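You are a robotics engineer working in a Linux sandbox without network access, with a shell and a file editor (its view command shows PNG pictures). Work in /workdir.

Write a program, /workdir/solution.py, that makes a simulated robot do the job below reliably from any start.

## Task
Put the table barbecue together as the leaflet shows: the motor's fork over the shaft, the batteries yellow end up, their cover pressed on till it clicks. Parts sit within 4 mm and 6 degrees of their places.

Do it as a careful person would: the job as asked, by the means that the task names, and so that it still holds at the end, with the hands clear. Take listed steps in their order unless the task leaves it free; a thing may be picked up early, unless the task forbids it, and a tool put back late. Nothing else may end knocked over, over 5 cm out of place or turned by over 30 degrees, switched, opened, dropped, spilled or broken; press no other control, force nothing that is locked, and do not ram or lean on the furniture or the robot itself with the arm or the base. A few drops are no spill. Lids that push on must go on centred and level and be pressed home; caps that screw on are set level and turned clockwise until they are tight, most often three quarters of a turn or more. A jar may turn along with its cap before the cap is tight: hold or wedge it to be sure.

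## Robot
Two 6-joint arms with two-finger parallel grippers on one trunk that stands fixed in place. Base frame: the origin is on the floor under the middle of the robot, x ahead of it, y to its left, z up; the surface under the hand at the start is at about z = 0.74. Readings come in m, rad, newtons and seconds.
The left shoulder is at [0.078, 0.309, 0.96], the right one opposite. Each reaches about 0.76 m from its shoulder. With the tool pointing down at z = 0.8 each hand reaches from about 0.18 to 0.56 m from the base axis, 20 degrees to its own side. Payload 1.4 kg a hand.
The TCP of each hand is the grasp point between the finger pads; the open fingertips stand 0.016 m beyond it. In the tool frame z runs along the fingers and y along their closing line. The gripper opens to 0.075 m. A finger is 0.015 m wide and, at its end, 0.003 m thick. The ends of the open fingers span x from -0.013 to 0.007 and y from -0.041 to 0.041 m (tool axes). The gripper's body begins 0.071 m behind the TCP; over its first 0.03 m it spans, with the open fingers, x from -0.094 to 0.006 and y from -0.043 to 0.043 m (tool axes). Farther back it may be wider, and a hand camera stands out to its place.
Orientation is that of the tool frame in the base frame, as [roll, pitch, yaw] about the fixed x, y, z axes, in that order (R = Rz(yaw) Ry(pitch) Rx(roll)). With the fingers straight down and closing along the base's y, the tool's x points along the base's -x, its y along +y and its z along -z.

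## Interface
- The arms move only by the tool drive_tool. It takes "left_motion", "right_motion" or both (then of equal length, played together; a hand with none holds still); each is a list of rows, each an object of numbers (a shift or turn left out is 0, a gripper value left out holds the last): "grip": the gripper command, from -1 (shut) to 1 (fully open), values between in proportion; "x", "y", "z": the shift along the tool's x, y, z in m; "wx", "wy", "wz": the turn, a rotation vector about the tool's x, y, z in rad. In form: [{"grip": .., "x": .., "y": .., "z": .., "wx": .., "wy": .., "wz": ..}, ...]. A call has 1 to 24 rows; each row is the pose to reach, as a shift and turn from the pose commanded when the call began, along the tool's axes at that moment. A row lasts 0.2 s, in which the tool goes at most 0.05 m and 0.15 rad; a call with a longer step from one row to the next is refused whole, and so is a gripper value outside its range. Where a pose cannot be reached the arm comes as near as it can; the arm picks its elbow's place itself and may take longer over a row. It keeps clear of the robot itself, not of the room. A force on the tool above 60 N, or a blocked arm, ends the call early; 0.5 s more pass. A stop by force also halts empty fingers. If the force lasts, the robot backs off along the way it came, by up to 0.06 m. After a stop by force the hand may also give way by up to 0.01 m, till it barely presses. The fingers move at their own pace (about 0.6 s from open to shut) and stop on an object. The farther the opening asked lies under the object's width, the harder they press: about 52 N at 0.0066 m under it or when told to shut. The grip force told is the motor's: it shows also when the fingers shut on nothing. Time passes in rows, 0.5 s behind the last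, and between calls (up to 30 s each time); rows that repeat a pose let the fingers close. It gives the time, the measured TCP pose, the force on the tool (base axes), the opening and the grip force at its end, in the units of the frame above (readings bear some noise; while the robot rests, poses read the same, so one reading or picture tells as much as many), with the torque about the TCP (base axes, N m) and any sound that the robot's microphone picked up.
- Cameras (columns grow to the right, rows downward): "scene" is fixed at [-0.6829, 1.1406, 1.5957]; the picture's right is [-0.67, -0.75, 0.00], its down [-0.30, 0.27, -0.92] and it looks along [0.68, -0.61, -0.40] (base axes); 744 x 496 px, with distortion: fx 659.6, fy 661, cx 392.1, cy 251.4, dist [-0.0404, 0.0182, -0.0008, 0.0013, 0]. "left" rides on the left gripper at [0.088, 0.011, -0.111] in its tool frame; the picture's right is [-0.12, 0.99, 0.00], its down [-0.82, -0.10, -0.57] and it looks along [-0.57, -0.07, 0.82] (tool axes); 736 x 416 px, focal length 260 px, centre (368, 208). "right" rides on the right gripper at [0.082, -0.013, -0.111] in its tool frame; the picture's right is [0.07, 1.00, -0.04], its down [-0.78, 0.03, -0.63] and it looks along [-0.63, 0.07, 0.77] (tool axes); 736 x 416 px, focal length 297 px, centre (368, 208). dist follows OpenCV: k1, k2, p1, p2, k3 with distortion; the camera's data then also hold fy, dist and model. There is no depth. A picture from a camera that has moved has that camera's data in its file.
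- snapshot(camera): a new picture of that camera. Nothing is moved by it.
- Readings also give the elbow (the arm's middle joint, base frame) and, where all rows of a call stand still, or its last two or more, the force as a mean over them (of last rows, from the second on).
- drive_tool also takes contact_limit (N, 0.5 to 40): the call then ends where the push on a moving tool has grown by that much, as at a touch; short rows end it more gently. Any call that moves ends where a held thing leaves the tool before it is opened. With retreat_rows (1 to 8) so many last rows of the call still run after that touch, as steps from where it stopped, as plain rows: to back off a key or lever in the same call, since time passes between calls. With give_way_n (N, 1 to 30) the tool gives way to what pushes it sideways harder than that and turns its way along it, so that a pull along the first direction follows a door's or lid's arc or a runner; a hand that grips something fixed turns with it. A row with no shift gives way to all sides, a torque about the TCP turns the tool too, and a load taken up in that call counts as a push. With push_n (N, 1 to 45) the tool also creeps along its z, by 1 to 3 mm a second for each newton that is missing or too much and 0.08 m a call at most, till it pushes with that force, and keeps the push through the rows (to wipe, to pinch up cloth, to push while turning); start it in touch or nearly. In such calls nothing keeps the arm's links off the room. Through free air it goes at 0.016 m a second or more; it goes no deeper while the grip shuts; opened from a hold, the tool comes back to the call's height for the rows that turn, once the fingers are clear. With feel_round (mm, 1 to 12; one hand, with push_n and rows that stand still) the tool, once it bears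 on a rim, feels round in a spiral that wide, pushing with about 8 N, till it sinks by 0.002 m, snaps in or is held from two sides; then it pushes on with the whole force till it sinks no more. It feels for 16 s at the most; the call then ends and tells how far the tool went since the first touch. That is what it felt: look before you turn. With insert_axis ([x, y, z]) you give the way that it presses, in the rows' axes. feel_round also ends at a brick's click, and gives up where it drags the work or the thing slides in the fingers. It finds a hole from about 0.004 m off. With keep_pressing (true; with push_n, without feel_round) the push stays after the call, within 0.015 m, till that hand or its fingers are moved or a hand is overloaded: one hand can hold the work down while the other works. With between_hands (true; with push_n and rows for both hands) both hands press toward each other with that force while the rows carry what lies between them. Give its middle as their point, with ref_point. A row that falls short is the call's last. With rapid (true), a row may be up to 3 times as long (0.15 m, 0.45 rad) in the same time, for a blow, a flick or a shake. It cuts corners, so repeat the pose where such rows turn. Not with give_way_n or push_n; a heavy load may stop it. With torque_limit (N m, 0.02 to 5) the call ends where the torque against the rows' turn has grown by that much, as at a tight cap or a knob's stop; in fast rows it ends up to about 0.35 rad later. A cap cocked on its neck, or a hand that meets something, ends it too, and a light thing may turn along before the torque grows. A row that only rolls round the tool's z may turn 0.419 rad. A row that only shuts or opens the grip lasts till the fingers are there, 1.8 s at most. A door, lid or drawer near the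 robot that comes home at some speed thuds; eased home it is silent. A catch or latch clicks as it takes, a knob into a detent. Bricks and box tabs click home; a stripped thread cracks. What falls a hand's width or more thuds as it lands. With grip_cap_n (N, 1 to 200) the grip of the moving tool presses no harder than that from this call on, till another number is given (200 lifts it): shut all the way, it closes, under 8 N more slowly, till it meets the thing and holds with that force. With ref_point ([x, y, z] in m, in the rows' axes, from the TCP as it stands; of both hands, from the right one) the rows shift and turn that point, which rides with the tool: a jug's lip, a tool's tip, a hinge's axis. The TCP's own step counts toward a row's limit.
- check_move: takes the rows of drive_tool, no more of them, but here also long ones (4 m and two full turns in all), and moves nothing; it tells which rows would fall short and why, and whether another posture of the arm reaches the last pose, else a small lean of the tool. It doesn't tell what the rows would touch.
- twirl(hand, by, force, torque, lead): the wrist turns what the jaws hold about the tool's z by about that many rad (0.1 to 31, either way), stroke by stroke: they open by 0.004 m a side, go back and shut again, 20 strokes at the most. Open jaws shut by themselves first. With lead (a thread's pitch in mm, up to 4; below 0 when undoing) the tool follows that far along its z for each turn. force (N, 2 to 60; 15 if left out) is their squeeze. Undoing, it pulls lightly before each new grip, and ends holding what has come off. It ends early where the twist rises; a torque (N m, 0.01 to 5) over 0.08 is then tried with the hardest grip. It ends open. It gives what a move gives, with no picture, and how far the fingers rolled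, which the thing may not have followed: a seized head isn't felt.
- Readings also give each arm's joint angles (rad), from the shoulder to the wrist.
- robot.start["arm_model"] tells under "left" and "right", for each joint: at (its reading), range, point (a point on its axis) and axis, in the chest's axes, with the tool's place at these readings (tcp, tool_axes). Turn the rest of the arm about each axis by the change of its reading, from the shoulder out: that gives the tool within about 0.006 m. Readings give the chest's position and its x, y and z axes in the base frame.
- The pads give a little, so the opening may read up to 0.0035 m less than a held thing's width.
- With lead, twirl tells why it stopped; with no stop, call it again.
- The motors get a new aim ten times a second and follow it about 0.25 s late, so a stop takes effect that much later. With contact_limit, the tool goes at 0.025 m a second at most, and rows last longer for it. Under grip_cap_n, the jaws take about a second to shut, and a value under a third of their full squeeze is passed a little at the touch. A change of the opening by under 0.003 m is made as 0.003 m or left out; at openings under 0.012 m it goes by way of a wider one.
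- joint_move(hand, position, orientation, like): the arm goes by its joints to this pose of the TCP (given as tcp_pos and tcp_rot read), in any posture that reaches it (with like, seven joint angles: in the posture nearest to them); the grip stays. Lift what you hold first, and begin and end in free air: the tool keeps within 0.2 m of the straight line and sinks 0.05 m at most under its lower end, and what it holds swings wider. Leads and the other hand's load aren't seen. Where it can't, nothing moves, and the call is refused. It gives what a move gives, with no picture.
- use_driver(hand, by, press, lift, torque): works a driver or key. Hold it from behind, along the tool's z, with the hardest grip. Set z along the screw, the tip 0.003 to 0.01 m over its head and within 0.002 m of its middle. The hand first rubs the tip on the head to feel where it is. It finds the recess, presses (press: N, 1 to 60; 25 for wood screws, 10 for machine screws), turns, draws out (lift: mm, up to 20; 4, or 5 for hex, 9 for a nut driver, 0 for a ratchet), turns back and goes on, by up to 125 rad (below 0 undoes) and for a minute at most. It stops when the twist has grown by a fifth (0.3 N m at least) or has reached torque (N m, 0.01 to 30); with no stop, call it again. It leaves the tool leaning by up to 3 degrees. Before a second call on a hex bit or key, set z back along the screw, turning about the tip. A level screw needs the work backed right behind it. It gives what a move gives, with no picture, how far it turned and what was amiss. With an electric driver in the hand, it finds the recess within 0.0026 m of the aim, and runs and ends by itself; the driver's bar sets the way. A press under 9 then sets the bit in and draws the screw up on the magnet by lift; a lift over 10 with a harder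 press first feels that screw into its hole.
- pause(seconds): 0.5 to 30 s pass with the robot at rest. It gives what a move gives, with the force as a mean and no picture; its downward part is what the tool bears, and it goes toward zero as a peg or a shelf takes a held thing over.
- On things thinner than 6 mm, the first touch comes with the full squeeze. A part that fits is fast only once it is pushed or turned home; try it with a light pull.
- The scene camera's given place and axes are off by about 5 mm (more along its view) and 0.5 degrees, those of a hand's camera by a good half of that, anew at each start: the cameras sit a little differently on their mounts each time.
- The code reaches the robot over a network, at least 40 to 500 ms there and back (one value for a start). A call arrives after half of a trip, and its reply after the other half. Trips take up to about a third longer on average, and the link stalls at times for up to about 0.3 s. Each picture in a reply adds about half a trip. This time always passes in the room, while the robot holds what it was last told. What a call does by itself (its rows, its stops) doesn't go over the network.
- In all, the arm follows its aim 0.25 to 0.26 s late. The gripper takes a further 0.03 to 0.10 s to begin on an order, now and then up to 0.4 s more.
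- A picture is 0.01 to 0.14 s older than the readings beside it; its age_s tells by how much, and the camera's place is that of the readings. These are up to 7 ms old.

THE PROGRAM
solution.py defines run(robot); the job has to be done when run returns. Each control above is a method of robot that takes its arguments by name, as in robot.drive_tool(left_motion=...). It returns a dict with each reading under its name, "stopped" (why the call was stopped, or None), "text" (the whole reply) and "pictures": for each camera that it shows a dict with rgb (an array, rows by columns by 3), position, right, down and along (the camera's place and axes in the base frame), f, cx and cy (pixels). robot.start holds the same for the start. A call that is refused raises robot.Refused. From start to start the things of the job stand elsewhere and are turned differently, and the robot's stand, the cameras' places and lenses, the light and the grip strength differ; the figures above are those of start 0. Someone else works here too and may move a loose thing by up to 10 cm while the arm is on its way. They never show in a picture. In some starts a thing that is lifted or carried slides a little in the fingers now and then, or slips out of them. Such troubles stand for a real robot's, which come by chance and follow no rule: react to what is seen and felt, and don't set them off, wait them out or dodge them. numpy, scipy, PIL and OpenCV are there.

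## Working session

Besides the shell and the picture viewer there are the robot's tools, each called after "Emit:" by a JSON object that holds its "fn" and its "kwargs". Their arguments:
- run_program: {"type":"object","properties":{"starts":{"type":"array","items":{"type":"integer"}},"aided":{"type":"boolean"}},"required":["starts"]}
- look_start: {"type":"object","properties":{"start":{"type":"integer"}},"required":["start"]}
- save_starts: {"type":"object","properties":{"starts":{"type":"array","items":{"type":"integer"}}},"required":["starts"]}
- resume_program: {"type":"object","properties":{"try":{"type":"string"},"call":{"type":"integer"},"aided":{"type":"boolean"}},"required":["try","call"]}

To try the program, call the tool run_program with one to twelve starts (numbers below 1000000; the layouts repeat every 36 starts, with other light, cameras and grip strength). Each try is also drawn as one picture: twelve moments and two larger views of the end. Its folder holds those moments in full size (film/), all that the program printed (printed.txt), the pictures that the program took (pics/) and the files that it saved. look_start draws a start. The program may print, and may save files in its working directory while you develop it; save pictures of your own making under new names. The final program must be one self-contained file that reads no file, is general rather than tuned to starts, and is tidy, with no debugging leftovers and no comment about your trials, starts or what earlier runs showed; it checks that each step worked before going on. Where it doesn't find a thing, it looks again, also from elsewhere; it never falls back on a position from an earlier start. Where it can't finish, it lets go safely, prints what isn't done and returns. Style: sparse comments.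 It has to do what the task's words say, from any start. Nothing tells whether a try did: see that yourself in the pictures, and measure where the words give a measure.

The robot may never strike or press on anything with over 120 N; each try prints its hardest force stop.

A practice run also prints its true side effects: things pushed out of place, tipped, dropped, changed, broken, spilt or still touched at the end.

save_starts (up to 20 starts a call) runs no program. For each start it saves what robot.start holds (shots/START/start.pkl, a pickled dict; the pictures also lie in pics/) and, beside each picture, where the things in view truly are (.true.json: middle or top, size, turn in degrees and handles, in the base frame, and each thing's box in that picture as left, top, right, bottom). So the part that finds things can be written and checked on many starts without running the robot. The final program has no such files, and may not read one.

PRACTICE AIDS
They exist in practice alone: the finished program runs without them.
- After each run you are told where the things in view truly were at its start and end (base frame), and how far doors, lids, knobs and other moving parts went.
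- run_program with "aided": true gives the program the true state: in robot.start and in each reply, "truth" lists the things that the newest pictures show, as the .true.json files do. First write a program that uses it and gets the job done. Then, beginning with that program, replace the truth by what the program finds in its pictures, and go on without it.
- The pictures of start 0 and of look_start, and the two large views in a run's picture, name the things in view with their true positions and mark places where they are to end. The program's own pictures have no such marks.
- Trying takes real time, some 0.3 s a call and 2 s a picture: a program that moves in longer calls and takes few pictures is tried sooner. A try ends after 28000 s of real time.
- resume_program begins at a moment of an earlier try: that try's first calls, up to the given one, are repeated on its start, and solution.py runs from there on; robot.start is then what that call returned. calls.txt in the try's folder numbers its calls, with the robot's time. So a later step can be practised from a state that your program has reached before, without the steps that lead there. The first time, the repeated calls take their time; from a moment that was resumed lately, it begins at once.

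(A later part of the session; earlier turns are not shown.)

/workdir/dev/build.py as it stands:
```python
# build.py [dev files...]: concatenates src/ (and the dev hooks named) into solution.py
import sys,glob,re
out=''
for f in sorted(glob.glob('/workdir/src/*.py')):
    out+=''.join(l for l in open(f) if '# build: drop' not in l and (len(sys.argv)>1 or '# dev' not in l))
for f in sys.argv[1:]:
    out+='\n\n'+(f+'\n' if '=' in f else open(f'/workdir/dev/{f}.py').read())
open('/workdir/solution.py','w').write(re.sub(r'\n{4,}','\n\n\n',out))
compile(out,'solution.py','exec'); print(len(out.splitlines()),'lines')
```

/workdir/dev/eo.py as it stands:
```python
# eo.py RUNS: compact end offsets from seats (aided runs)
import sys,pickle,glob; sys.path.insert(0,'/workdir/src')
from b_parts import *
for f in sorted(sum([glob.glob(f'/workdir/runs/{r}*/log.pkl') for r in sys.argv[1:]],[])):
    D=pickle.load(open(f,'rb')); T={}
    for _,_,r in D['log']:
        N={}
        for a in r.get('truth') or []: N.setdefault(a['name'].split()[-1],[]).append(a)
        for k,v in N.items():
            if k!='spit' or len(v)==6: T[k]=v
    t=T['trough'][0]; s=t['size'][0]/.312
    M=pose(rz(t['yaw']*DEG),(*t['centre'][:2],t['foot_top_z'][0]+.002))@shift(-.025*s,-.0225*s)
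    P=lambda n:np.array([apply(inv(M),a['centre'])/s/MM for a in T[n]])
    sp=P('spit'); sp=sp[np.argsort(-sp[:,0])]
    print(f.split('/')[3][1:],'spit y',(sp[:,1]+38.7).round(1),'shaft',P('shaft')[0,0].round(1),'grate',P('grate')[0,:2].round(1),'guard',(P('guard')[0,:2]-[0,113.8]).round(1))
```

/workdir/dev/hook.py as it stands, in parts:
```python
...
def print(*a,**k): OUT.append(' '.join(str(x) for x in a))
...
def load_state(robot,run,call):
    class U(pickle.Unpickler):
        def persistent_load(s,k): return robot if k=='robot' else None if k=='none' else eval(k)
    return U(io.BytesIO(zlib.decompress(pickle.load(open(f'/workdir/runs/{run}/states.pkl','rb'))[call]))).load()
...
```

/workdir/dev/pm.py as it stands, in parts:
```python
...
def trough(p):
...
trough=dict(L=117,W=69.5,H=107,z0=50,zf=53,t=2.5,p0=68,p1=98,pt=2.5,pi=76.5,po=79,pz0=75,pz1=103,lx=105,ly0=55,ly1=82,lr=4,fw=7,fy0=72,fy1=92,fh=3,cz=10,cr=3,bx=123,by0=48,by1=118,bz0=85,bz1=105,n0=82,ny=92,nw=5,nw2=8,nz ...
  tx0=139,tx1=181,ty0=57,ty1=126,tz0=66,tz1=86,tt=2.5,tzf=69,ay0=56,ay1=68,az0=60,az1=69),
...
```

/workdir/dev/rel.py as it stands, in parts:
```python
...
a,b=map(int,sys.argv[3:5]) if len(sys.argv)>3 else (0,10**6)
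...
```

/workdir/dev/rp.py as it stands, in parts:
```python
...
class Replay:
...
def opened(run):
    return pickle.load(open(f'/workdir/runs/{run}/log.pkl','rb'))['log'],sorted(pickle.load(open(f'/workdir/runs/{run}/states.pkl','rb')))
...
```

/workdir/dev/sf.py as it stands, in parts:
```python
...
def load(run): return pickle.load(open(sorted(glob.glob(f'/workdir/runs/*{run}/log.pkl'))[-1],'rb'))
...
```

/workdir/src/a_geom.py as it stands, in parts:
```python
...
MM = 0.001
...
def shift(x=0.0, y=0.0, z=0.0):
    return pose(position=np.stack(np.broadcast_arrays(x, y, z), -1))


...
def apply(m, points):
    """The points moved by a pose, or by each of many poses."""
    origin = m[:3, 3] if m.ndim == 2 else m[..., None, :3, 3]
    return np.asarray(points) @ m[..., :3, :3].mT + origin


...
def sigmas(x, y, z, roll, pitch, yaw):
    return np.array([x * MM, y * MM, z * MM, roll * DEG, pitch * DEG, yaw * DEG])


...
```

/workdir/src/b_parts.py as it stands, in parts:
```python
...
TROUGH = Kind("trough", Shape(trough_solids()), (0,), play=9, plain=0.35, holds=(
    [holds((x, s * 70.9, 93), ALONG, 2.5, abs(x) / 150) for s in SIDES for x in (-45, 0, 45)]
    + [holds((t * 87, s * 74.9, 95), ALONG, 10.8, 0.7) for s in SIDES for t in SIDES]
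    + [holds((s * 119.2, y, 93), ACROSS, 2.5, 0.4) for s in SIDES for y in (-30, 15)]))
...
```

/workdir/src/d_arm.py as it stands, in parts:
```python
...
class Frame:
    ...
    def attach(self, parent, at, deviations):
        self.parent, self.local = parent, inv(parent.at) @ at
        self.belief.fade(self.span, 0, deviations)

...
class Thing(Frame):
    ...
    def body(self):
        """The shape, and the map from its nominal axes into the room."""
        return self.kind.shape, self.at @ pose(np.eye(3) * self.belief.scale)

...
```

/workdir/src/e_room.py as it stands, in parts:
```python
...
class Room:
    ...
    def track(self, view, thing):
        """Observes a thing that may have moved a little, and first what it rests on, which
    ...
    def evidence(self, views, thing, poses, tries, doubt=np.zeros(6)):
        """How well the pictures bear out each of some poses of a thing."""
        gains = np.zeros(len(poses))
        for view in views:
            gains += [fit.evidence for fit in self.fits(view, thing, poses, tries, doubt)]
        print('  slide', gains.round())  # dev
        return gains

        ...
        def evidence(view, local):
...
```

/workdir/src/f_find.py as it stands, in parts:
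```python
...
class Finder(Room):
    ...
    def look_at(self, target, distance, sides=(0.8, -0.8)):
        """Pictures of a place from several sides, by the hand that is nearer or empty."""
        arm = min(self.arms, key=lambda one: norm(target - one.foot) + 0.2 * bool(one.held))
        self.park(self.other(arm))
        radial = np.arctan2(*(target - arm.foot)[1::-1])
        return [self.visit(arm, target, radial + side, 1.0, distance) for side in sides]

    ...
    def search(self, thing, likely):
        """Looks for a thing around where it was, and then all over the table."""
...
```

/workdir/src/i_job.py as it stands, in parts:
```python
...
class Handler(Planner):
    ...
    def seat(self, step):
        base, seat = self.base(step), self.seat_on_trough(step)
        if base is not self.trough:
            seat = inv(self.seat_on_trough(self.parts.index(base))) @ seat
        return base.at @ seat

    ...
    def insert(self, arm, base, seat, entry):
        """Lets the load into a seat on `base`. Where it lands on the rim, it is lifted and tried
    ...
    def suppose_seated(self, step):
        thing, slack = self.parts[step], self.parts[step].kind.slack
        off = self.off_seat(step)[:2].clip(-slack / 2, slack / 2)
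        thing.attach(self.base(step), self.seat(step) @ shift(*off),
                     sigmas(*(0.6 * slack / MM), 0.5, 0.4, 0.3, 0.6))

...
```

```bash
cd /workdir && grep -n "def spit_solids" -A12 src/b_parts.py; grep -n "def shaft_solids" -A14 src/b_parts.py; python dev/eo.py 036 037 038 039 2>&1 | cut -c1-150; grep -h "  end spit\|  end worm" runs/039_start188/out.txt
```

```text
96:def spit_solids():
97-    return turned((-135.7, -120, 6.6, 8.7, 1, 0), (-120, -85, 8.7, 9.6, 0, 0),
98-                  (-85, -55.8, 9.6, 7, 0, 1), (-55.8, -41.7, 6.7, 6.7, 0, 1),
99-                  (-41.7, 119, 2.2, 2.2, 0, 0), (119, 131.8, 4.3, 4.3, 1, 0),
100-                  (131.8, 135.7, 12.8, 12.8, 1, 1))
101-
102-
103-def spit_rack_solids():
104-    blocks = list(zip([-143.9, *(SLOTS + 4)], [*(SLOTS - 4), 143.9]))
105-    return ([box(s * 57.5, s * 72.8, -143.9, 143.9, 0, 21.2) for s in SIDES]
106-            + [box(s * 57.5, s * 72.8, *block, 21.2, 26.3) for s in SIDES for block in blocks]
107-            + [box(-57.5, 57.5, s * 129.7, s * 143.9, 0, 8.9) for s in SIDES])
108-
66:def shaft_solids():
67-    return turned((-137.7, -117, 2.5, 2.5, 1, 0), (-117, -113.5, 5, 6.05, 1, 0),
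68-                  (-113.5, 113.5, 6.05, 6.05, 0, 0), (113.5, 117, 6.05, 5, 0, 1),
69-                  (117, 137.7, 2.5, 2.5, 0, 1))
70-
71-
72-def cradle_solids():
73-    solids = [box(-96.3, 96.3, -17.3, 17.3, 0, 4.6)]
74-    for s in SIDES:
75-        solids += [box(s * 74.2, s * 89.4, -17.3, 17.3, 4.6, 14.1)]
76-        solids += [box(s * 74.2, s * 89.4, t * 7.7, t * 17.3, 14.1, 21.9) for t in SIDES]
77-    return solids
78-
79-
80-def motor_solids():
36_start164 spit y [ 2.2  0.9 -0.1  0.3  1.5 -0.1] shaft 2.2 grate [ 0.5 -0.7] guard [-1.6 -2.2]
36_start165 spit y [0.  0.4 1.7 2.9 2.4 2.6] shaft -1.5 grate [-0.7 -0.5] guard [1.2 1. ]
36_start167 spit y [1.9 1.2 1.7 2.2 1.2 2.8] shaft -1.8 grate [-0.5 -1.1] guard [-0.4 -0.2]
36_start168 spit y [1.7 1.5 1.9 0.7 1.4 1.9] shaft -1.5 grate [-1.7 -0.7] guard [-1.3 -1.1]
36_start171 spit y [ 2.3  0.9  0.6  0.2 -0.   0.5] shaft -2.3 grate [ 0.4 -0.4] guard [-2.2 -1.4]
36_start172 spit y [1.5 1.2 0.4 0.8 1.7 0.5] shaft -1.2 grate [ 0.2 -1. ] guard [-0.2 -0.7]
36_start173 spit y [0.7 1.3 0.8 2.1 3.4 2.2] shaft -3.2 grate [-0.2 -0.1] guard [-0.3 -0.1]
36_start177 spit y [1.5 1.7 2.6 1.2 0.8 1. ] shaft 0.2 grate [-1.3 -0.8] guard [-1.6  1.1]
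37_start174 spit y [3.3 2.7 1.8 3.1 2.5 1.3] shaft 1.0 grate [-0.6 -0.2] guard [0.2 1.3]
37_start175 spit y [ 1.9  0.1  1.2 -0.4  1.1  2.1] shaft 0.0 grate [0.3 0.1] guard [ 0.1 -0.7]
37_start176 spit y [1.5 0.7 1.4 0.9 1.  2. ] shaft 1.6 grate [ 0.6 -0.6] guard [-1.7 -0.4]
37_start178 spit y [ 1.1  0.8  1.4  2.1  2.6 -1.8] shaft 1.5 grate [-0.2  0.2] guard [-0.  -0.1]
37_start179 spit y [215.4 257.1 298.4 340.1 381.3 422.1] shaft -122.1 grate [-290.8    2.4] guard [ -76.1 -679.5]
37_start180 spit y [2.3 1.4 1.3 1.1 2.  0.9] shaft -0.0 grate [0.6 0.7] guard [-1.4 -0.5]
37_start181 spit y [0.8 1.8 2.1 2.2 3.2 1.9] shaft 0.7 grate [ 0.3 -0. ] guard [0.  0.6]
37_start187 spit y [1.9 1.  1.1 2.2 2.3 1.5] shaft -0.6 grate [ 0.9 -1.4] guard [-0.7 -0.4]
38_start182 spit y [2.  0.6 0.8 0.2 1.  2.1] shaft 0.9 grate [0.4 0. ] guard [ 1.4 -0.3]
38_start183 spit y [ 0.9  1.3  1.7  2.   3.4 -0.2] shaft 0.4 grate [ 0.9 -1.4] guard [-1.1 -1. ]
38_start184 spit y [2.2 2.2 1.3 1.3 2.3 2.2] shaft -1.1 grate [-1.  -0.8] guard [-2.3 -0.6]
38_start185 spit y [2.  1.  0.6 1.8 0.8 1.2] shaft 2.8 grate [2.3 0.2] guard [ 0.3 -0.7]
38_start193 spit y [0.5 0.6 0.9 1.  0.8 0.9] shaft -0.6 grate [ 0.7 -0.1] guard [ 0.2 -1. ]
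38_start212 spit y [0.6 0.8 0.4 1.7 1.9 3.3] shaft -0.6 grate [ 0.9 -1.4] guard [-1.3 -0.3]
38_start215 spit y [1.  0.6 2.3 2.9 3.5 1.2] shaft 0.6 grate [-0.1 -0.3] guard [0.7 0.3]
38_start216 spit y [1.6 1.5 2.2 2.8 2.7 2.6] shaft 1.3 grate [-0.8  1. ] guard [0.2 0.6]
39_start186 spit y [0.9 0.4 1.8 1.3 1.4 1.2] shaft -0.3 grate [ 0.8 -1. ] guard [-1.   0.7]
39_start188 spit y [1.6 0.9 2.2 1.4 1.7 3.1] shaft -0.4 grate [ 1.4 -1.1] guard [-0.9  0.3]
39_start189 spit y [0.6 1.5 1.9 1.8 3.2 2.8] shaft -2.3 grate [ 1.8 -0.2] guard [-0.8  0.1]
39_start190 spit y [2.8 1.5 1.3 1.2 1.1 0.3] shaft 0.2 grate [-0.6 -0.3] guard [-2.5 -0.7]
39_start191 spit y [1.6 1.  3.5 2.9 0.3 0.5] shaft -0.0 grate [ 0.3 -0.1] guard [-0.7  1. ]
39_start192 spit y [1.7 0.5 2.4 2.3 3.2 4. ] shaft 1.2 grate [1.6 0.1] guard [2.1 0.9]
39_start194 spit y [1.6 1.8 1.9 2.  2.2 3.2] shaft -2.7 grate [-0.1 -1.4] guard [-0.8 -0.1]
39_start195 spit y [-102.7 -149.2 -195.7 -240.2 -287.6 -333.1] shaft 1.4 grate [0.1 0.6] guard [109.7 388. ]
  end spit rest [True] [-0.6 -1.5 -0.7 -3.3  0.1  0.1]
  end spit rest [True] [-2.2 -4.3  0.4 -7.3  1.  -0.2]
  end spit rest [True, True] [-0.5 -0.2  0.   0.1  0.  -0.1]
  end worm shaft [True] [-0.8  0.4  0.   0.   0.   0.1]
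  end spit rest [True, True] [-0.6  1.3 -0.4  2.  -0.  -0.1]
  end spit rest [True, True] [-0.5 -0.1 -0.3 -0.   0.  -0. ]
  end worm shaft [True, None] [-0.7  0.7  0.1 -0.   0.  -0. ]
  end spit rest [True, True] [-0.5  1.6  0.2  2.3 -0.1 -0. ]
  end spit rest [True, True] [-0.6 -0.1 -0.2 -0.   0.1 -0. ]
  end spit [True] [ 0.3 -0.2 -0.1 -0.  -0.  -0.6]
  end spit [True] [ 0.5  0.5 -0.1 -0.  -0.  -0.4]
  end spit [True] [ 0.8 -0.2  0.  -0.  -0.  -0.3]
  end spit [True] [ 0.3 -0.8 -0.  -0.  -0.1 -0.4]
  end spit [True] [ 0.4 -0.2 -0.1 -0.  -0.1 -0. ]
  end spit [True] [ 1.3  1.1 -0.1  0.  -0.1 -0.8]
  end spit [False, True] [ 0.1  0.2  0.  -0.  -0.1 -0.6]
  end spit [True, True] [ 0.7  0.3 -0.3 -0.  -0.4 -0.5]
  end spit [True, True] [ 2.   0.1 -1.7 -0.  -0.8 -0.9]
  end spit [True, True] [ 0.2 -0.2 -0.3 -0.  -0.1 -0.4]
  end spit [True, True] [ 0.3  0.1 -0.1 -0.  -0.1  0.1]
  end spit [True, True] [ 1.5  1.2 -0.  -0.   0.1 -0.4]
```

```bash
cd /workdir && sed -n '/# seeing$/,/# moving$/p' src/e_room.py
```

```text
    # seeing

    def look(self, arm=None):
        """A new picture from a hand, or from the scene camera, without the robot in it."""
        name = arm.side if arm else "scene"
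        picture = self.robot.snapshot(camera=name)["pictures"][name]
        if arm:
            arm.stand_at(camera_pose(picture) @ inv(arm.mount))
        elif self.scene is None:
            self.scene = Frame(self.belief, None, camera_pose(picture), sigmas(8, 8, 8, .5, .5, .5))
        frame = arm.camera if arm else self.scene
        view = View(picture, frame.at)
        view.frame, view.reading = frame, arm and arm.reading
        if arm:
            gripper = gripper_shape(arm.width)
            if arm.finger_views < 4 and arm.width > 0.05 and not arm.held:
                self.find_fingers(arm, view, gripper)
            for hull in gripper.hulls:
                view.blank(apply(arm.at, hull), 16 if hull[:, 2].max() < -0.05 else 3)
        for hull in TRUNK.hulls:
            view.blank(hull)
        for seen in [self.other(arm)] if arm else self.arms:
            centres, radii, _ = seen.balls(seen.angles, seen.width)
            upper = np.linspace(*seen.links(seen.angles)[0][:2], 7)
            view.blank_balls(np.r_[centres, upper], np.r_[radii, [0.04] * 7] + 0.012)
        return view

    def find_fingers(self, arm, view, gripper):
        """The fingers' outline tells how the camera truly sits on the hand."""
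        slope = arm.slope() - lever(arm.at[:3, 3] - view.eye) @ arm.camera.slope()
        noise = np.diag(sigmas(0.3, 0.3, 0.3, 0.3, 0.3, 0.3) ** 2)
        fit = fit_shape(view, gripper, arm.at, slope @ self.belief.spread @ slope.T + noise, 1)
        if fit.over(0.4):
            self.accept(view, arm, fit, slope, noise)
            arm.finger_views += 1

    def restored(self, view):
        """The view, with its camera placed by all that is known now."""
        if view.reading is not None:
            view.frame.parent.stand_at(view.reading)
        view.camera = view.frame.at
        return view

    def expect(self, view, thing):
        """How the thing's pose in the picture follows from the states, and the picture's noise."""
        self.restored(view)
        sight = thing.at[:3, 3] - view.eye
        slope = thing.slope() - lever(sight) @ view.frame.slope()
        slope[:3, 0] -= sight
        blur = 0.1 * MM + 0.25 * norm(sight) / view.f
        return slope, np.diag([blur] * 3 + [blur / thing.kind.shape.extent] * 3) ** 2

    def accept(self, view, frame, fit, slope, noise):
        surprise = twist_between(frame.at, fit.at)
        noise = noise + np.diag(np.repeat(0.08 * norm(surprise.reshape(2, 3), axis=1), 3)) ** 2
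        self.belief.update(slope, noise, fit.information, fit.information @ surprise + fit.pull)
        view.camera = view.frame.at

    def whole(self, thing, riders):
        into = inv(thing.body[1])
        return thing.kind.shape.joined([(t.kind.shape, into @ t.body[1]) for t in riders])

    def fit(self, view, thing, tries=20, doubt=np.zeros(6)):
        """Fits a thing, and with the trough the parts that sit snugly on it."""
        slope, noise = self.expect(view, thing)
        extra = both(thing.parent.at[:3, :3]) * doubt
        spread = slope @ self.belief.spread @ slope.T + noise + extra @ extra.T
        snug = [t for t in self.things
                if thing.kind is TROUGH and t.kind in (REST, MOTOR, COVER) and t.rides_on(thing)]
        others = [t.body for t in self.things if t is not thing and t not in snug]
        return fit_shape(view, self.whole(thing, snug), thing.at, spread, self.scale, others, tries)

    def observe(self, view, thing, doubt=None, tries=20):
        """Corrects the belief by the thing's edges. With `doubt` it may have moved that far.
        Tells whether the thing was seen, or None if the picture cannot show it."""
        shaded = thing.kind is GRATE and isinstance(thing.parent, Thing)
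        fit, plain = self.fit(view, thing, tries), thing.kind.plain - 0.11 * shaded
        if fit.length < 50:
            return None
        for widening, least in ((1, plain), (2.5, plain + 0.12)) if doubt is not None else ():
            moved = self.fit(view, thing, 100 if fit.score > 0.55 else 500, widening * doubt)
            margin = 0.02 + (100 if thing.kind is TROUGH else 15) / fit.length
            if moved.over(max(least, fit.score + margin)) and moved.evidence > 1.1 * fit.evidence:
                thing.loosen(widening * doubt)
                fit = moved
            if fit.over(plain):
                break
        if fit.over(plain):
            self.accept(view, thing, fit, *self.expect(view, thing))
        return fit.over(plain)

    def track(self, view, thing):
        """Observes a thing that may have moved a little, and first what it rests on, which
        vouches for it if it is hidden."""
        doubt, vouched = PUSHED + JOLTED * thing.fallen, None
        if isinstance(thing.parent, Thing):
            doubt, vouched = RATTLED, self.track(view, thing.parent)
        thing.loosen(0.05 * doubt)
        seen = self.observe(view, thing, doubt)
        return vouched if seen is None else seen

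    def track_load(self, view, thing, carried=True):
        """A rod in the hand is seen along its length, which does not show how far it sticks out."""
        doubt = sigmas(2, 0.2, 2, 0.3, 0.16 / thing.kind.shape.extent, 0.3)
        if carried and self.fit(view, thing).length > 50:
            slides = np.outer(thing.parent.slide - np.arange(0, LONGEST_SLIDE, 0.0014), UP)
            if not self.mind_swivel(view, thing, slides) and thing.kind is not SHAFT:
                self.mind_slide(view, thing, slides)
        before, is_rod = thing.local, thing.kind in (SHAFT, SPIT)
        self.observe(view, thing, doubt if carried and not is_rod else None)
        thing.local = thing.local @ shift((inv(thing.local) @ before)[0, 3] * is_rod)

    def fits(self, view, thing, poses, tries, doubt):
        """Fits a thing from each of some poses."""
        before, fits = thing.local, []
        for thing.local in inv(thing.parent.at) @ poses:
            fits.append(self.fit(view, thing, tries, doubt))
        thing.local = before
        return fits

    def evidence(self, views, thing, poses, tries, doubt=np.zeros(6)):
        """How well the pictures bear out each of some poses of a thing."""
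        gains = np.zeros(len(poses))
        for view in views:
            gains += [fit.evidence for fit in self.fits(view, thing, poses, tries, doubt)]
        print('  slide', gains.round())  # dev
        return gains

    def choose(self, views, thing, poses, tries, doubt=np.zeros(6)):
        """Moves a thing to the one of the poses that the pictures bear out clearly better, if any."""
        choices = inv(thing.parent.at) @ [thing.at, *poses]
        gains = self.evidence(views, thing, [thing.at, *poses], tries, doubt)
        gains[0] += 12 + 0.05 * abs(gains[0])
        thing.local = choices[gains.argmax()]
        return gains.argmax()

    def mind_offset(self, views, thing):
        """Notes how far a long part lies from the middle of its rack."""
        offsets = np.arange(-24, 25, 4) * MM
        gains = self.evidence(views, thing, thing.at @ shift(offsets), 10) + 40 * (offsets == 0)
        thing.local = thing.local @ shift(np.average(offsets, weights=np.exp((gains - gains.max()) / 20)))

    def mind_slide(self, view, thing, slides, tries=4):
        """Notes by which of some shifts the thing has slid, if it has."""
        z = thing.at[2, 3]  # dev
        if self.choose([view], thing, pose(position=slides) @ thing.at, tries):
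            note(f'slid{(z - thing.at[2, 3]) / MM:.0f}')  # dev
            thing.loosen(sigmas(0.7, 0, 1, 0, 0.5, 0))

    def mind_swivel(self, view, thing, slides):
        """Notes if a load has clearly turned between the pads rather than slid, and tells so."""
        def best(poses):
            return max(self.fits(view, thing, poses @ thing.at, 10, doubt), key=lambda fit: fit.evidence)

        pads, doubt = thing.parent.at @ shift(z=PAD), sigmas(1, 0, 1, 0, 1.5, 0)
        turned = best(pads @ pose(ry(np.arange(-24, 25, 4) * DEG)) @ inv(pads))
        if norm(twist_between(turned.at, thing.at)[3:]) < 3 * DEG:
            return False
        slid = best(pose(position=slides))
        clear = turned.over(slid.score + 0.15) and turned.evidence > slid.evidence + (80 if turned.over(0.78) else 200)
        if clear:
            note(f'swivel{norm(twist_between(turned.at, thing.at)[3:]) / DEG:.0f}')  # dev
            thing.local = inv(thing.parent.at) @ turned.at
            thing.loosen(doubt)
        return clear

    def mind_jolt(self, views, thing):
        """Notes if a thing lies askew on its seat, or beside it."""
        poses = [self.fit(view, thing, 200, widening * JOLTED).at for view in views for widening in (1, 2.5)]
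        poses = [at for at in poses if at[2, 3] > thing.at[2, 3] - 0.002]
        if poses and self.choose(views, thing, poses, 10, JOLTED / 4):
            thing.loosen(JOLTED)

    def mind_twins(self, views, thing):
        """Turns a thing round in the belief if the pictures show it the other way round."""
        def evidence(view, local):
            thing.local = local
            if thing.kind is not BATTERY:
                return self.fit(view, thing).evidence
            ends = apply(thing.body[1], [[0, 0, 0.039], [0, 0, 0.008]])
            axis, sight = thing.at[:3, 2], unit(self.restored(view).eye - ends[0])
            facing = sight - axis * (axis @ sight)
            yellow = view.lab()[view.index(view.project(ends + 0.012 * unit(facing))[0])][:, 2]
            return (yellow[0] - yellow[1]) * view.shows(ends).all() * (norm(facing) > 0.4)

        doubted = thing.kind is BATTERY or thing.fallen
        choices = [thing.local @ twin for twin in [np.eye(4)] + thing.kind.twins
                   if doubted or twin[2, 2] > 0]
        if len(choices) > 1:
            gains = np.array([sum(evidence(view, local) for view in views) for local in choices])
            print('  twins', thing.kind.name, gains)  # dev
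            gains[0] += 12
            thing.local = choices[gains.argmax()]

    # moving
```

```bash
cd /workdir && cat > dev/ax.py <<'E'
# ax.py RUNS: axial offsets of the rods, as estimated at the checks against the truth
import sys,pickle,glob,re,subprocess; import numpy as np
np.set_printoptions(precision=1,suppress=True,linewidth=200)
A=[];S=[]
for line in subprocess.run(['python','/workdir/dev/eo.py',*sys.argv[1:]],capture_output=True,text=True).stdout.splitlines():
    run='0'+line.split()[0]; t=np.array(re.search(r'y \[(.*?)\]',line)[1].split(),float)-1.5; sh=float(re.search(r'shaft (\S+)',line)[1])
    if abs(t).max()>20: continue
    O=open(f'/workdir/runs/{run}/out.txt').read()
    e=np.array([float(m.split()[0]) for m in re.findall(r'end spit \[.*?\] \[(.*?)\]',O)])
    s=np.array([float(m.split()[0]) for m in re.findall(r'end worm shaft \[.*?\] \[(.*?)\]',O)])
    if len(e)==12: A.append([t,e[:6],e[6:]])
    S.append((sh,s[0],s[-1]))
    if abs(t).max()>1.8 or abs(e).max()>1.8: print(run,t,e)
A=np.array(A); S=np.array(S)
print('true sd',A[:,0].std(0).round(2).tolist(),'mean',A[:,0].mean(0).round(2).tolist())
for k in (1,2): print('err sd',(A[:,k]-A[:,0]).std().round(2),'slope est~true',np.polyfit(A[:,0].ravel(),A[:,k].ravel(),1).round(2).tolist(),'corr',np.corrcoef(A[:,0].ravel(),A[:,k].ravel())[0,1].round(2))
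print(S[np.argsort(S[:,0])].T)
E
python dev/ax.py 036 037 038 039; ls runs/041_start303/pics/*.png | tail -22 | xargs -n1 basename | tr '\n' ' '
```

```text
036_start173 [-0.8 -0.2 -0.7  0.6  1.9  0.7] [0.  0.4 0.1 0.3 1.3 0.1 0.1 0.6 0.2 0.6 1.7 0.7]
037_start175 [ 0.4 -1.4 -0.3 -1.9 -0.4  0.6] [ 0.6 -0.1  0.6 -0.7  0.1  0.8  1.3  0.1  1.1 -0.3  0.7  1.5]
037_start178 [-0.4 -0.7 -0.1  0.6  1.1 -3.3] [ 0.7  0.3  0.6  0.3  0.7  1.   0.8  1.2  0.9  1.3 -1.2  1.3  1.1  1.6  1.4  2.3 -1.3]
037_start187 [ 0.4 -0.5 -0.4  0.7  0.8  0. ] [ 0.9  0.3 -0.1  1.5  1.   0.6  0.7  0.9  0.3  1.9  1.2  1.   1.3  1.3  0.4]
038_start183 [-0.6 -0.2  0.2  0.5  1.9 -1.7] [-0.   0.2  0.3  0.4  0.9  0.4 -0.   0.4  0.7  0.8  1.6 -0. ]
038_start215 [-0.5 -0.9  0.8  1.4  2.  -0.3] [-0.2 -1.   0.2 -0.2  0.5  0.2  0.  -0.7  0.8  0.6  1.2  0.3]
039_start188 [ 0.1 -0.6  0.7 -0.1  0.2  1.6] [0.3 0.5 0.8 0.3 0.4 1.3 0.1 0.7 2.  0.2 0.3 1.5]
039_start191 [ 0.1 -0.5  2.   1.4 -1.2 -1. ] [-0.3 -0.   1.2  1.3 -0.2 -0.  -0.2 -0.   1.6  1.6 -0.4 -0.1]
039_start192 [ 0.2 -1.   0.9  0.8  1.7  2.5] [ 0.3 -0.5  0.5  0.8  0.6  0.7  0.7 -0.2  1.   1.3  1.5  1.5]
true sd [0.74, 0.57, 0.79, 0.93, 1.01, 1.1] mean [0.07, -0.33, 0.01, 0.08, 0.36, 0.23]
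err sd 0.74 slope est~true [0.31, 0.19] corr 0.56
err sd 0.7 slope est~true [0.42, 0.52] corr 0.62
[[-3.2 -2.7 -2.3 -2.3 -1.8 -1.5 -1.5 -1.2 -1.1 -0.6 -0.6 -0.6 -0.4 -0.3 -0.   0.  -0.   0.2  0.2  0.4  0.6  0.7  0.9  1.   1.2  1.3  1.5  1.6  2.2  2.8]
 [-0.9 -1.7 -0.4 -1.1 -1.1 -0.4 -1.4 -5.4 -0.4 -1.9 -1.4  0.7 -0.8 -0.6 -0.3 -0.6 -1.2  0.4 -0.7 -0.3 -0.4 -0.1 -0.2 -0.  -0.2  0.  -0.2  0.1  0.2 -0.8]
 [-2.6 -2.7 -1.3 -1.4 -1.7 -1.3 -2.1 -1.1 -0.8 -1.  -1.5 -0.9 -0.7 -0.2 -0.4 -2.6 -1.1  0.3 -0.3 -0.3 -0.4 -0.1 -0.3  0.2  0.2  0.7  0.9  0.4  0.9 -1.2]]
595_left.png 600_left.png 602_left.png 605_left.png 609_left.png 611_left.png 614_left.png 616_left.png 624_left.png 627_left.png 632_left.png 635_right.png 637_right.png 641_right.png 643_right.png 646_right.png 649_right.png 651_right.png 653_right.png 655_right.png 663_right.png 668_right.png 
```

```bash
cd /workdir && python - <<'E'
import cv2,numpy as np
N=['614_left','616_left','624_left','627_left','632_left','635_right','637_right','668_right']
I=[cv2.putText(cv2.imread(f'runs/041_start303/pics/{n}.png'),n,(5,20),0,.6,(0,255,255),2) for n in N]
cv2.imwrite('view/a.png',np.vstack([np.hstack(I[k:k+2]) for k in range(0,8,2)]))
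E
grep -n "NOTE spit\|STATE\|NOTE guard" runs/037_start178/out.txt | tail -14; cat dev/rel.py
```

```text
4011:NOTE spit:l4@20 566
4059:STATE 576
4294:STATE 600
4296:NOTE spit:l6@40 601
4310:STATE 609
4318:STATE 622
4456:STATE 628
4458:NOTE spit:l48@20 629
4502:STATE 641
4636:STATE 659
4798:STATE 664
4802:NOTE guard:r79@0 668
4847:STATE 677
4984:STATE 695
# rel.py RUN name [a b]: truth of a part in the trough's axes over time (aided runs)
import sys,pickle,glob; sys.path.insert(0,'/workdir/src')
from b_parts import *
np.set_printoptions(precision=1,suppress=True,linewidth=200)
D=pickle.load(open(sorted(glob.glob(f'/workdir/runs/*{sys.argv[1]}/log.pkl'))[-1],'rb')); last=None
a,b=map(int,sys.argv[3:5]) if len(sys.argv)>3 else (0,10**6)
for i,(_,_,r) in list(enumerate(D['log']))[a:b]:
    N={}
    for x in r.get('truth') or []: N.setdefault(x['name'].split()[-1],[]).append(x)
    if 'trough' not in N: continue
    t=N['trough'][0]; s=t['size'][0]/.312
    M=pose(rz(t['yaw']*DEG),(*t['centre'][:2],t['foot_top_z'][0]+.002))@shift(-.025*s,-.0225*s)
    o=' '.join(f"{apply(inv(M),x['centre'])/s/MM} {wrap(x['yaw']-t['yaw'],180):.0f} t{x['tilt']}" for x in N.get(sys.argv[2],[]) if norm(apply(inv(M),x['centre'])[:2])<.2)
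    if o and o!=last: print(i,o); last=o
```

View /workdir/view/a.png

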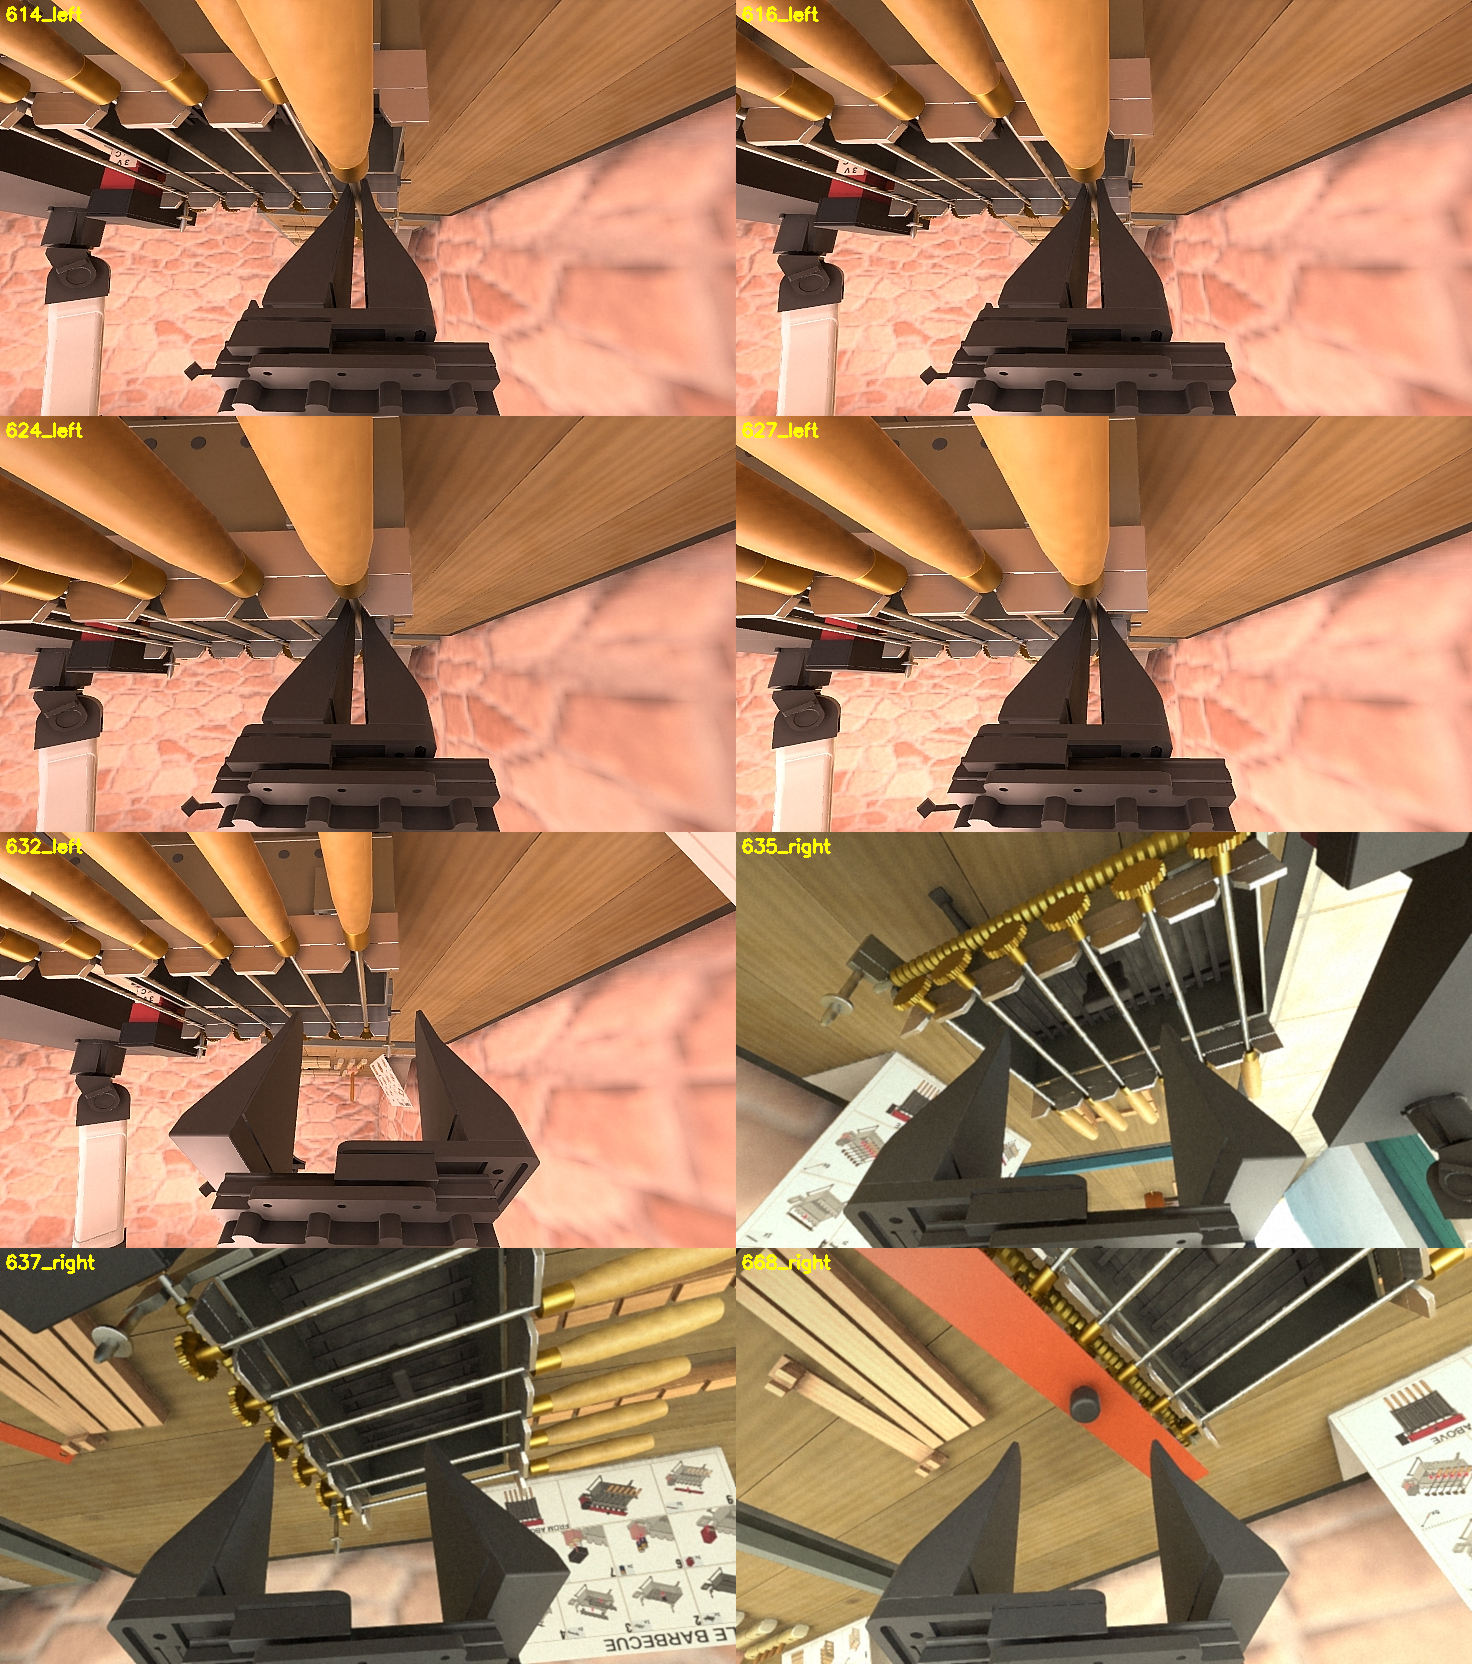

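```bash
cd /workdir && sed -n 4458,4636p runs/037_start178/out.txt | grep -v "slide\|fit .* trough" | awk '!($1=="fit" && $4==p && ++n>2){print} {if($4!=p)n=1; p=$4}' | cut -c1-130 | head -70; python dev/rel.py 037_start178 spit 641 660 | grep -o "^[0-9]*\|\[ *-[89][0-9]\.[^]]*\]\|\[ *-10[0-9]\.[^]]*\]" | tr '\n' ' '
```

```text
NOTE spit:l48@20 629
     fit 3975 pic 632 spit 0.68/576 d [ 2.1  0.1 -0.1 -0.8  0.2  0. ] scale 1.0049
     fit 3976 pic 632 spit 0.70/542 d [ 2.9  0.2 -0.9 -0.2  0.3  0.1] scale 1.0049
     fit 3977 pic 635 spit 0.70/562 d [ 0.8  1.5 -0.3 -0.5  0.   0.2] scale 1.0048
     fit 3978 pic 635 spit 0.71/551 d [ 1.1  1.6 -0.6 -0.4  0.   0.2] scale 1.0048
  width 0.0166 miss [-0.51  0.38  0.31  0.15  0.26  0.03]
  offset [ 0.87 -0.87  0.28  0.18 -0.12 -0.02]
     fit 3979 pic 638 spit 0.64/396 d [ 0.2 -0.1  0.2 -0.   0.3  0.2] scale 1.0048
     fit 3980 pic 640 spit 0.68/401 d [ 0.3 -0.1 -0.2 -0.   0.1 -0.1] scale 1.0048
     fit 3981 pic 640 spit 0.32/394 d [ 0.1 -0.   1.7 -1.   5.1  0. ] scale 1.0048
STATE 641
     fit 4017 pic 644 spit 0.63/410 d [-0.   0.2  0.1  0.1 -0.  -0. ] scale 1.0047
     fit 4018 pic 644 spit 0.19/420 d [-0.1 -0.4  0.1 -0.9  0.1  0. ] scale 1.0047
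  over [-0. -0.] [-2.1  -0.3  28.22 -0.08  0.56  0.02] miss [-0.14  2.11 -0.02  0.57  0.04  0.02] [ 0.3 -0.9  0.3]
     fit 4054 pic 646 spit 0.64/406 d [-0.   0.1  0.2 -0.1  0.  -0. ] scale 1.0047
     fit 4055 pic 646 spit 0.31/399 d [ 0.  -0.   1.   5.4 -0.2  0.1] scale 1.0047
  over [-0. -0.] [ 0.37  0.71 24.58 -0.08 -0.15 -0.08] miss [ 0.79 -0.44  0.29 -0.14  0.1  -0.08] [-2.9 -0.2 -1.7]
  over [-0. -0.] [-0.94  0.68 21.21 -0.07 -0.15  0.03] miss [ 0.71  0.91  0.89 -0.14  0.09  0.04] [-1.5  1.3 -2.1]
  down 15 [ 1.67  0.64  0.28 -0.16 -0.01 -0.04] [ 0.2 -0.4 -1.1]
  down 11 [ 0.59  0.39 -0.13 -0.13  0.14 -0.1 ] [ 0.7 -0.8 -0.1]
  down 7 [ 0.6  -0.16  0.36 -0.1  -0.03 -0.16] [ 4.5 -1.1 -0.4]
  down 3 [ 0.41 -0.31  0.75 -0.1  -0.03 -0.16] [-0.3  0.5  0.8]
  down 0 [ 0.73  0.43  1.02 -0.1  -0.08 -0.03] [-0.5  1.4  0.1]
     fit 4091 pic 654 spit 0.63/388 d [ 0.1  0.2 -0.   0.1 -0.   0. ] scale 1.0047
     fit 4092 pic 654 spit 0.30/395 d [ 0.  -0.   1.2  5.4 -0.2  0.1] scale 1.0047
  lowered [-0.5  1.   1.8  0.1 -0.2 -0.2]
     fit 4128 pic 659 spit 0.74/538 d [ 0.9  0.6 -1.9 -0.2  0.1  0. ] scale 1.0047
     fit 4129 pic 659 spit 0.73/538 d [ 0.9  0.6 -2.  -0.2  0.3  0. ] scale 1.0047
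  end spit [True] [-1.2  1.4 -0.5 -0.  -0.1 -0. ]
STATE 659
641 642 643 [-95.7 -43.3 168. ] 645 [-96.9 -41.4 163. ] 647 [-98.2 -38.5 159. ] 648 [-98.1 -39.5 155. ] 649 [-99.  -40.5 150. ] 650 [-98.  -40.5 145. ] 651 [-98.  -40.5 142. ] 652 [-98.  -40.5 139. ] 653 [-98.  -40.5 136. ] 655 [-98.  -40.5 133. ] 
```

```bash
cd /workdir && grep -n "def look_at" -B2 -A32 src/*.py | cut -d- -f3- ; sed -n '/^def fit_shape/,$p' src/c_view.py; grep -n "^PUSHED\|^RATTLED\|^JOLTED\|^STANDING" src/*.py
```

```text
        return views + [self.look()]


        """Pictures of a place from several sides, by the hand that is nearer or empty."""
        arm = min(self.arms, key=lambda one: norm(target - one.foot) + 0.2 * bool(one.held))
        self.park(self.other(arm))
        radial = np.arctan2(*(target - arm.foot)[1::-1])
        return [self.visit(arm, target, radial + side, 1.0, distance) for side in sides]

    def unexplained(self, view, known):
        """The part of a picture that shows neither the robot nor one of the known things."""
        clear = self.restored(view).clear.copy()
        for thing in known:
            for hull in thing.kind.shape.hulls:
                view.blank(apply(thing.body[1], hull), 1)
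        clear, view.clear = view.clear, clear
        return clear

    def places(self, kind, lie=np.eye(4), centre=(0, 0), radius=2.0, heights=0):
        """Batches of level poses all over the table or a part of it, close enough for a search."""
        step = np.interp(kind.shape.extent, (0.03, 0.15, 0.2), (0.006, 0.012, 0.016))
        period = kind.period if abs(lie[2, 2]) > 0.9 else 2 * np.pi
        yaws = np.linspace(0, period, int(period * kind.shape.extent / step / 1.2) + 1, endpoint=False)
        x, y, z = combinations(np.arange(0.13, 1, step), np.arange(-0.95, 0.95, step), heights)
        spots = shift(x, y, z + self.level)[(np.hypot(x - 0.06, np.abs(y) - 0.3) < 0.85)
                                            & (np.hypot(x - centre[0], y - centre[1]) < radius)]
        for some in np.array_split(spots, len(spots) * len(yaws) // 40000 + 1):
            yield (some[:, None] @ pose(rz(yaws))).reshape(-1, 4, 4)

    def lying(self, lie):
        return pose(lie[:3, :3], lie[:3, 3] * self.scale)

    def landings(self, kind, centre, radius):
        """Poses that a fallen part may have come to rest in, on the table or on other things."""
        ground = np.zeros(MAP_SIZE, np.float32)
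def fit_shape(view, shape, guess, spread, scale, others=(), tries=60):
    """Fits the shape's edges from many starts around a guess whose covariance is `spread`."""
    spread = spread + np.eye(6) * 1e-10
    prior = block_diag(inv(spread), 1)  # a seventh value swells the round solids
    twists = np.c_[SCATTER[:tries] @ np.linalg.cholesky(spread).T, np.zeros(tries)]
    stages = [(130, (5, 4, 3, 2, 1.5)), (300, (1.5, 1.2, 1)), (700, (1, 0.8, 0.7, 0.7))]
    at = guess
    for (most, widths), keep in zip(stages, (max(4, tries // 8), 1, 1)):
        index, points, lengths = visible_edges(view, shape, at, scale, others, most)
        if len(index) < 8:
            return Fit(guess)
        swell = shape.ragged * (points - shape.points[index] * scale)
        for width in widths:
            poses = nudged(guess, twists[:, :6])
            miss, slope, weight, length = match(view, poses, points + twists[:, 6:, None] * swell,
                                                shape.tangent[index], lengths, width)
            slope = np.dstack([slope, (slope[..., :3] @ poses[:, :3, :3] * swell).sum(-1)])
            weighted = (slope * (weight * length * PER_PIXEL / max(1, width) ** 2)[..., None])
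            information = weighted.mT @ slope
            pull = (weighted * miss[..., None]).sum(1)
            score = (weight * length).sum(1) / length.sum(1)
            merit = (score * np.clip(np.median(length.sum(1)) / 12, 12, 60)
                     - 0.25 * ((twists @ prior) * twists).sum(1))
            twists = twists + np.linalg.solve(information + prior,
                                              (pull - twists @ prior)[..., None])[..., 0]
        order = np.argsort(-merit)[:keep]
        best = order[0]
        twists, at = twists[order], poses[best]
    known = np.c_[information[best], pull[best]]
    known = known[:6] - np.outer(known[:6, 6], known[6]) / (known[6, 6] + 1)
    return Fit(at, known[:, :6], known[:, 7], score[best], length[best].sum())


ASPECTS = unit(np.array([p for p in product(range(-2, 3), repeat=3) if 2 in np.abs(p)]))


@cache
def sketch(shape, aspect):
    """A few edge points and their directions, spread evenly over the shape as seen from one side."""
    eye = shape.middle + 0.45 * ASPECTS[aspect]
    points = shape.outline(eye)
    lengths = shape.length * norm(np.cross(shape.tangent, ASPECTS[aspect]), axis=1)
    along = np.cumsum(lengths * ~shape.hides(eye, points))
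    index = np.searchsorted(along, along[-1] * (np.arange(48) + 0.5) / 48)
    return np.float32(points[index].T), np.float32(shape.tangent[index].T)


def sweep(view, unexplained, shape, poses, scale):
    """For a great many poses: how much speaks for each, and the share of it that is in sight."""
    if view.hints is None:
        view.find_hints()
    middles = apply(poses, shape.middle[None] * scale)[:, 0]
    pixels, depth = view.project(middles)
    inside = np.nonzero((depth > 0.1) & (np.abs(pixels - view.centre) < view.centre + 20).all(1))[0]
    seen = np.float32(inv(view.camera) @ poses[inside])[:, :3]
    aspects = (((view.eye - middles[inside])[:, None] @ poses[inside, :3, :3])[:, 0] @ ASPECTS.T).argmax(1)
    result = np.zeros((2, len(poses)))
    for aspect in np.unique(aspects):
        points, tangents = sketch(shape, aspect)
        group = np.nonzero(aspects == aspect)[0]
        for some in np.array_split(group, len(group) // 2000 + 1):
            axes = seen[some, :, :3].reshape(-1, 3)
            p = (axes @ (points * np.float32(scale))).reshape(len(some), 3, -1) + seen[some, :, 3:]
            t = (axes @ tangents).reshape(p.shape)
            flat = p[:, :2] / np.maximum(p[:, 2:], 0.01)
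            along = t[:, :2] - flat * t[:, 2:]
            direction = np.rint(np.arctan2(along[:, 0], -along[:, 1]) * (BINS / np.pi)).astype(int)
            row, col = view.index(view.f * flat.mT + np.float32(view.centre))
            counts = unexplained[row, col]
            hints = view.hints[direction % BINS, row // 2, col // 2]
            result[:, inside[some]] = (hints * counts).mean(1) / 100, counts.mean(1)
    return result
src/e_room.py:8:STANDING = sigmas(1, 1, 0.3, 0.15, 0.15, 1)
src/e_room.py:9:PUSHED = sigmas(7, 7, 0, 0, 0, 4)
src/e_room.py:10:RATTLED = sigmas(1, 1, 0.3, 0.7, 0.2, 0.4)
src/e_room.py:11:JOLTED = sigmas(2, 2, 3, 2, 2, 2)
```

```bash
cd /workdir && grep -n "def visit" -A26 src/*.py | cut -d- -f3- ; python dev/build.py hook r0; cat > dev/ax2.py <<'E'
# ax2.py RUNS: replays the review after the last spit, and saves job, views and truth
import sys,re,subprocess,copy as C; sys.path.insert(0,'/workdir/dev'); from rp import *
def cases(runs):
    for line in subprocess.run(['python','/workdir/dev/eo.py',*runs],capture_output=True,text=True).stdout.splitlines():
        run='0'+line.split()[0]; t=np.array(re.search(r'y \[(.*?)\]',line)[1].split(),float)-1.5
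        if abs(t).max()>20: continue
        log,states=opened(run)
        for c in states[-8:]:
            job=load_state(None,run,c)
            if len(job.done)==14 and job.shaken: break
        else: continue
        job=load_state(Replay(log,c,c+40),run,c)
        try: views=job.look_at(apply(job.trough.body[1],TROUGH.shape.middle),0.26)
        except Done as e: P(run,'replay',e); continue
        for v in views: job.track(v,job.trough)
        yield run,job,views,t
if __name__=='__main__':
    R=[]
    for run,job,views,t in cases(sys.argv[1:]):
        E=[]
        for step in range(8,14):
            th=job.parts[step]; job.suppose_seated(step)
            th.attach(job.trough,job.seat(step),sigmas(.3,.3,.3,.1,.1,.2))
            offs=np.arange(-6,6.1,1.)
            g=np.array([job.evidence([v],th,job.seat(step)@shift(offs*MM),3) for v in views])
            E.append(g)
        R.append((t,np.array(E))); FITS.clear()
    pickle.dump(R,open('/tmp/ax2.pkl','wb'))
E
time python dev/ax2.py 037 038 039; python - <<'E'
import pickle,numpy as np
np.set_printoptions(precision=1,suppress=True,linewidth=200)
R=pickle.load(open('/tmp/ax2.pkl','rb')); T=np.array([r[0] for r in R]); G=np.array([r[1] for r in R]).sum(2); offs=np.arange(-6,6.1,1.)
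for temp in (5,10,20,40):
    w=np.exp((G-G.max(-1,keepdims=True))/temp); e=(w*offs).sum(-1)/w.sum(-1)
    er=e-np.median(e,1,keepdims=True)
    print(temp,np.polyfit(T.ravel(),e.ravel(),1).round(2).tolist(),(e-T).std().round(2),'rel',(er-T).std().round(2),abs(er-T).max().round(1))
k=np.unravel_index(T.argmin(),T.shape); print(T[k],G[k]-G[k].max())
E
```

```text
src/e_room.py:366:    def visit(self, arm, target, heading, elevation, distance):
        """Brings a hand's camera to look at a point, as nearly as it can from the given side."""
        radial = np.arctan2(*(target - arm.foot)[1::-1])
        yaw, pitch, far = combinations(radial + np.arange(-2.1, 2.2, 0.3), np.arange(-0.3, 1.3, 0.2),
                                       (1, 1.25, 1.5, 2, 2.6, 3.4))
        axes = rz(yaw) @ ry(-pitch) @ DOWN
        sight = arm.mount[:3, :3] @ rx(0.25)[:, 2]
        tools = pose(axes, target - axes @ arm.mount[:3, 3] - distance * far[:, None] * (axes @ sight))
        cost = norm(axes @ sight - rz(heading) @ ry(elevation)[:, 0], axis=1) + 0.6 * far
        angles, spare = arm.solve(tools)
        order = [k for k in np.argsort(cost) if spare[k] > 0.06][:60]
        free = (self.clearance(arm, angles[order], WIDEST, self.load_of(arm)) > 0.024) \
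            & (self.gap_between_arms(arm, angles[order]) > 0.045)
        if not free.any():
            raise Trouble(f"the {arm.side} camera has no place to look from")
        self.travel(arm, tools[order][free][0], None if arm.held else WIDEST)
        return self.look(arm)
2765 lines
5 [0.83, 0.64] 1.11 rel 1.11 4.6
10 [0.79, 0.77] 0.98 rel 0.98 3.8
20 [0.71, 0.87] 0.85 rel 0.83 2.4
40 [0.59, 0.82] 0.77 rel 0.73 2.0
-3.3 [-113.5  -27.9  -15.    -9.6    0.    -7.1   -7.4  -14.3  -81.7  -99.8  -99.8 -120.3 -140.8]
real	1m35.200s
user	1m44.679s
sys	0m3.455s
```

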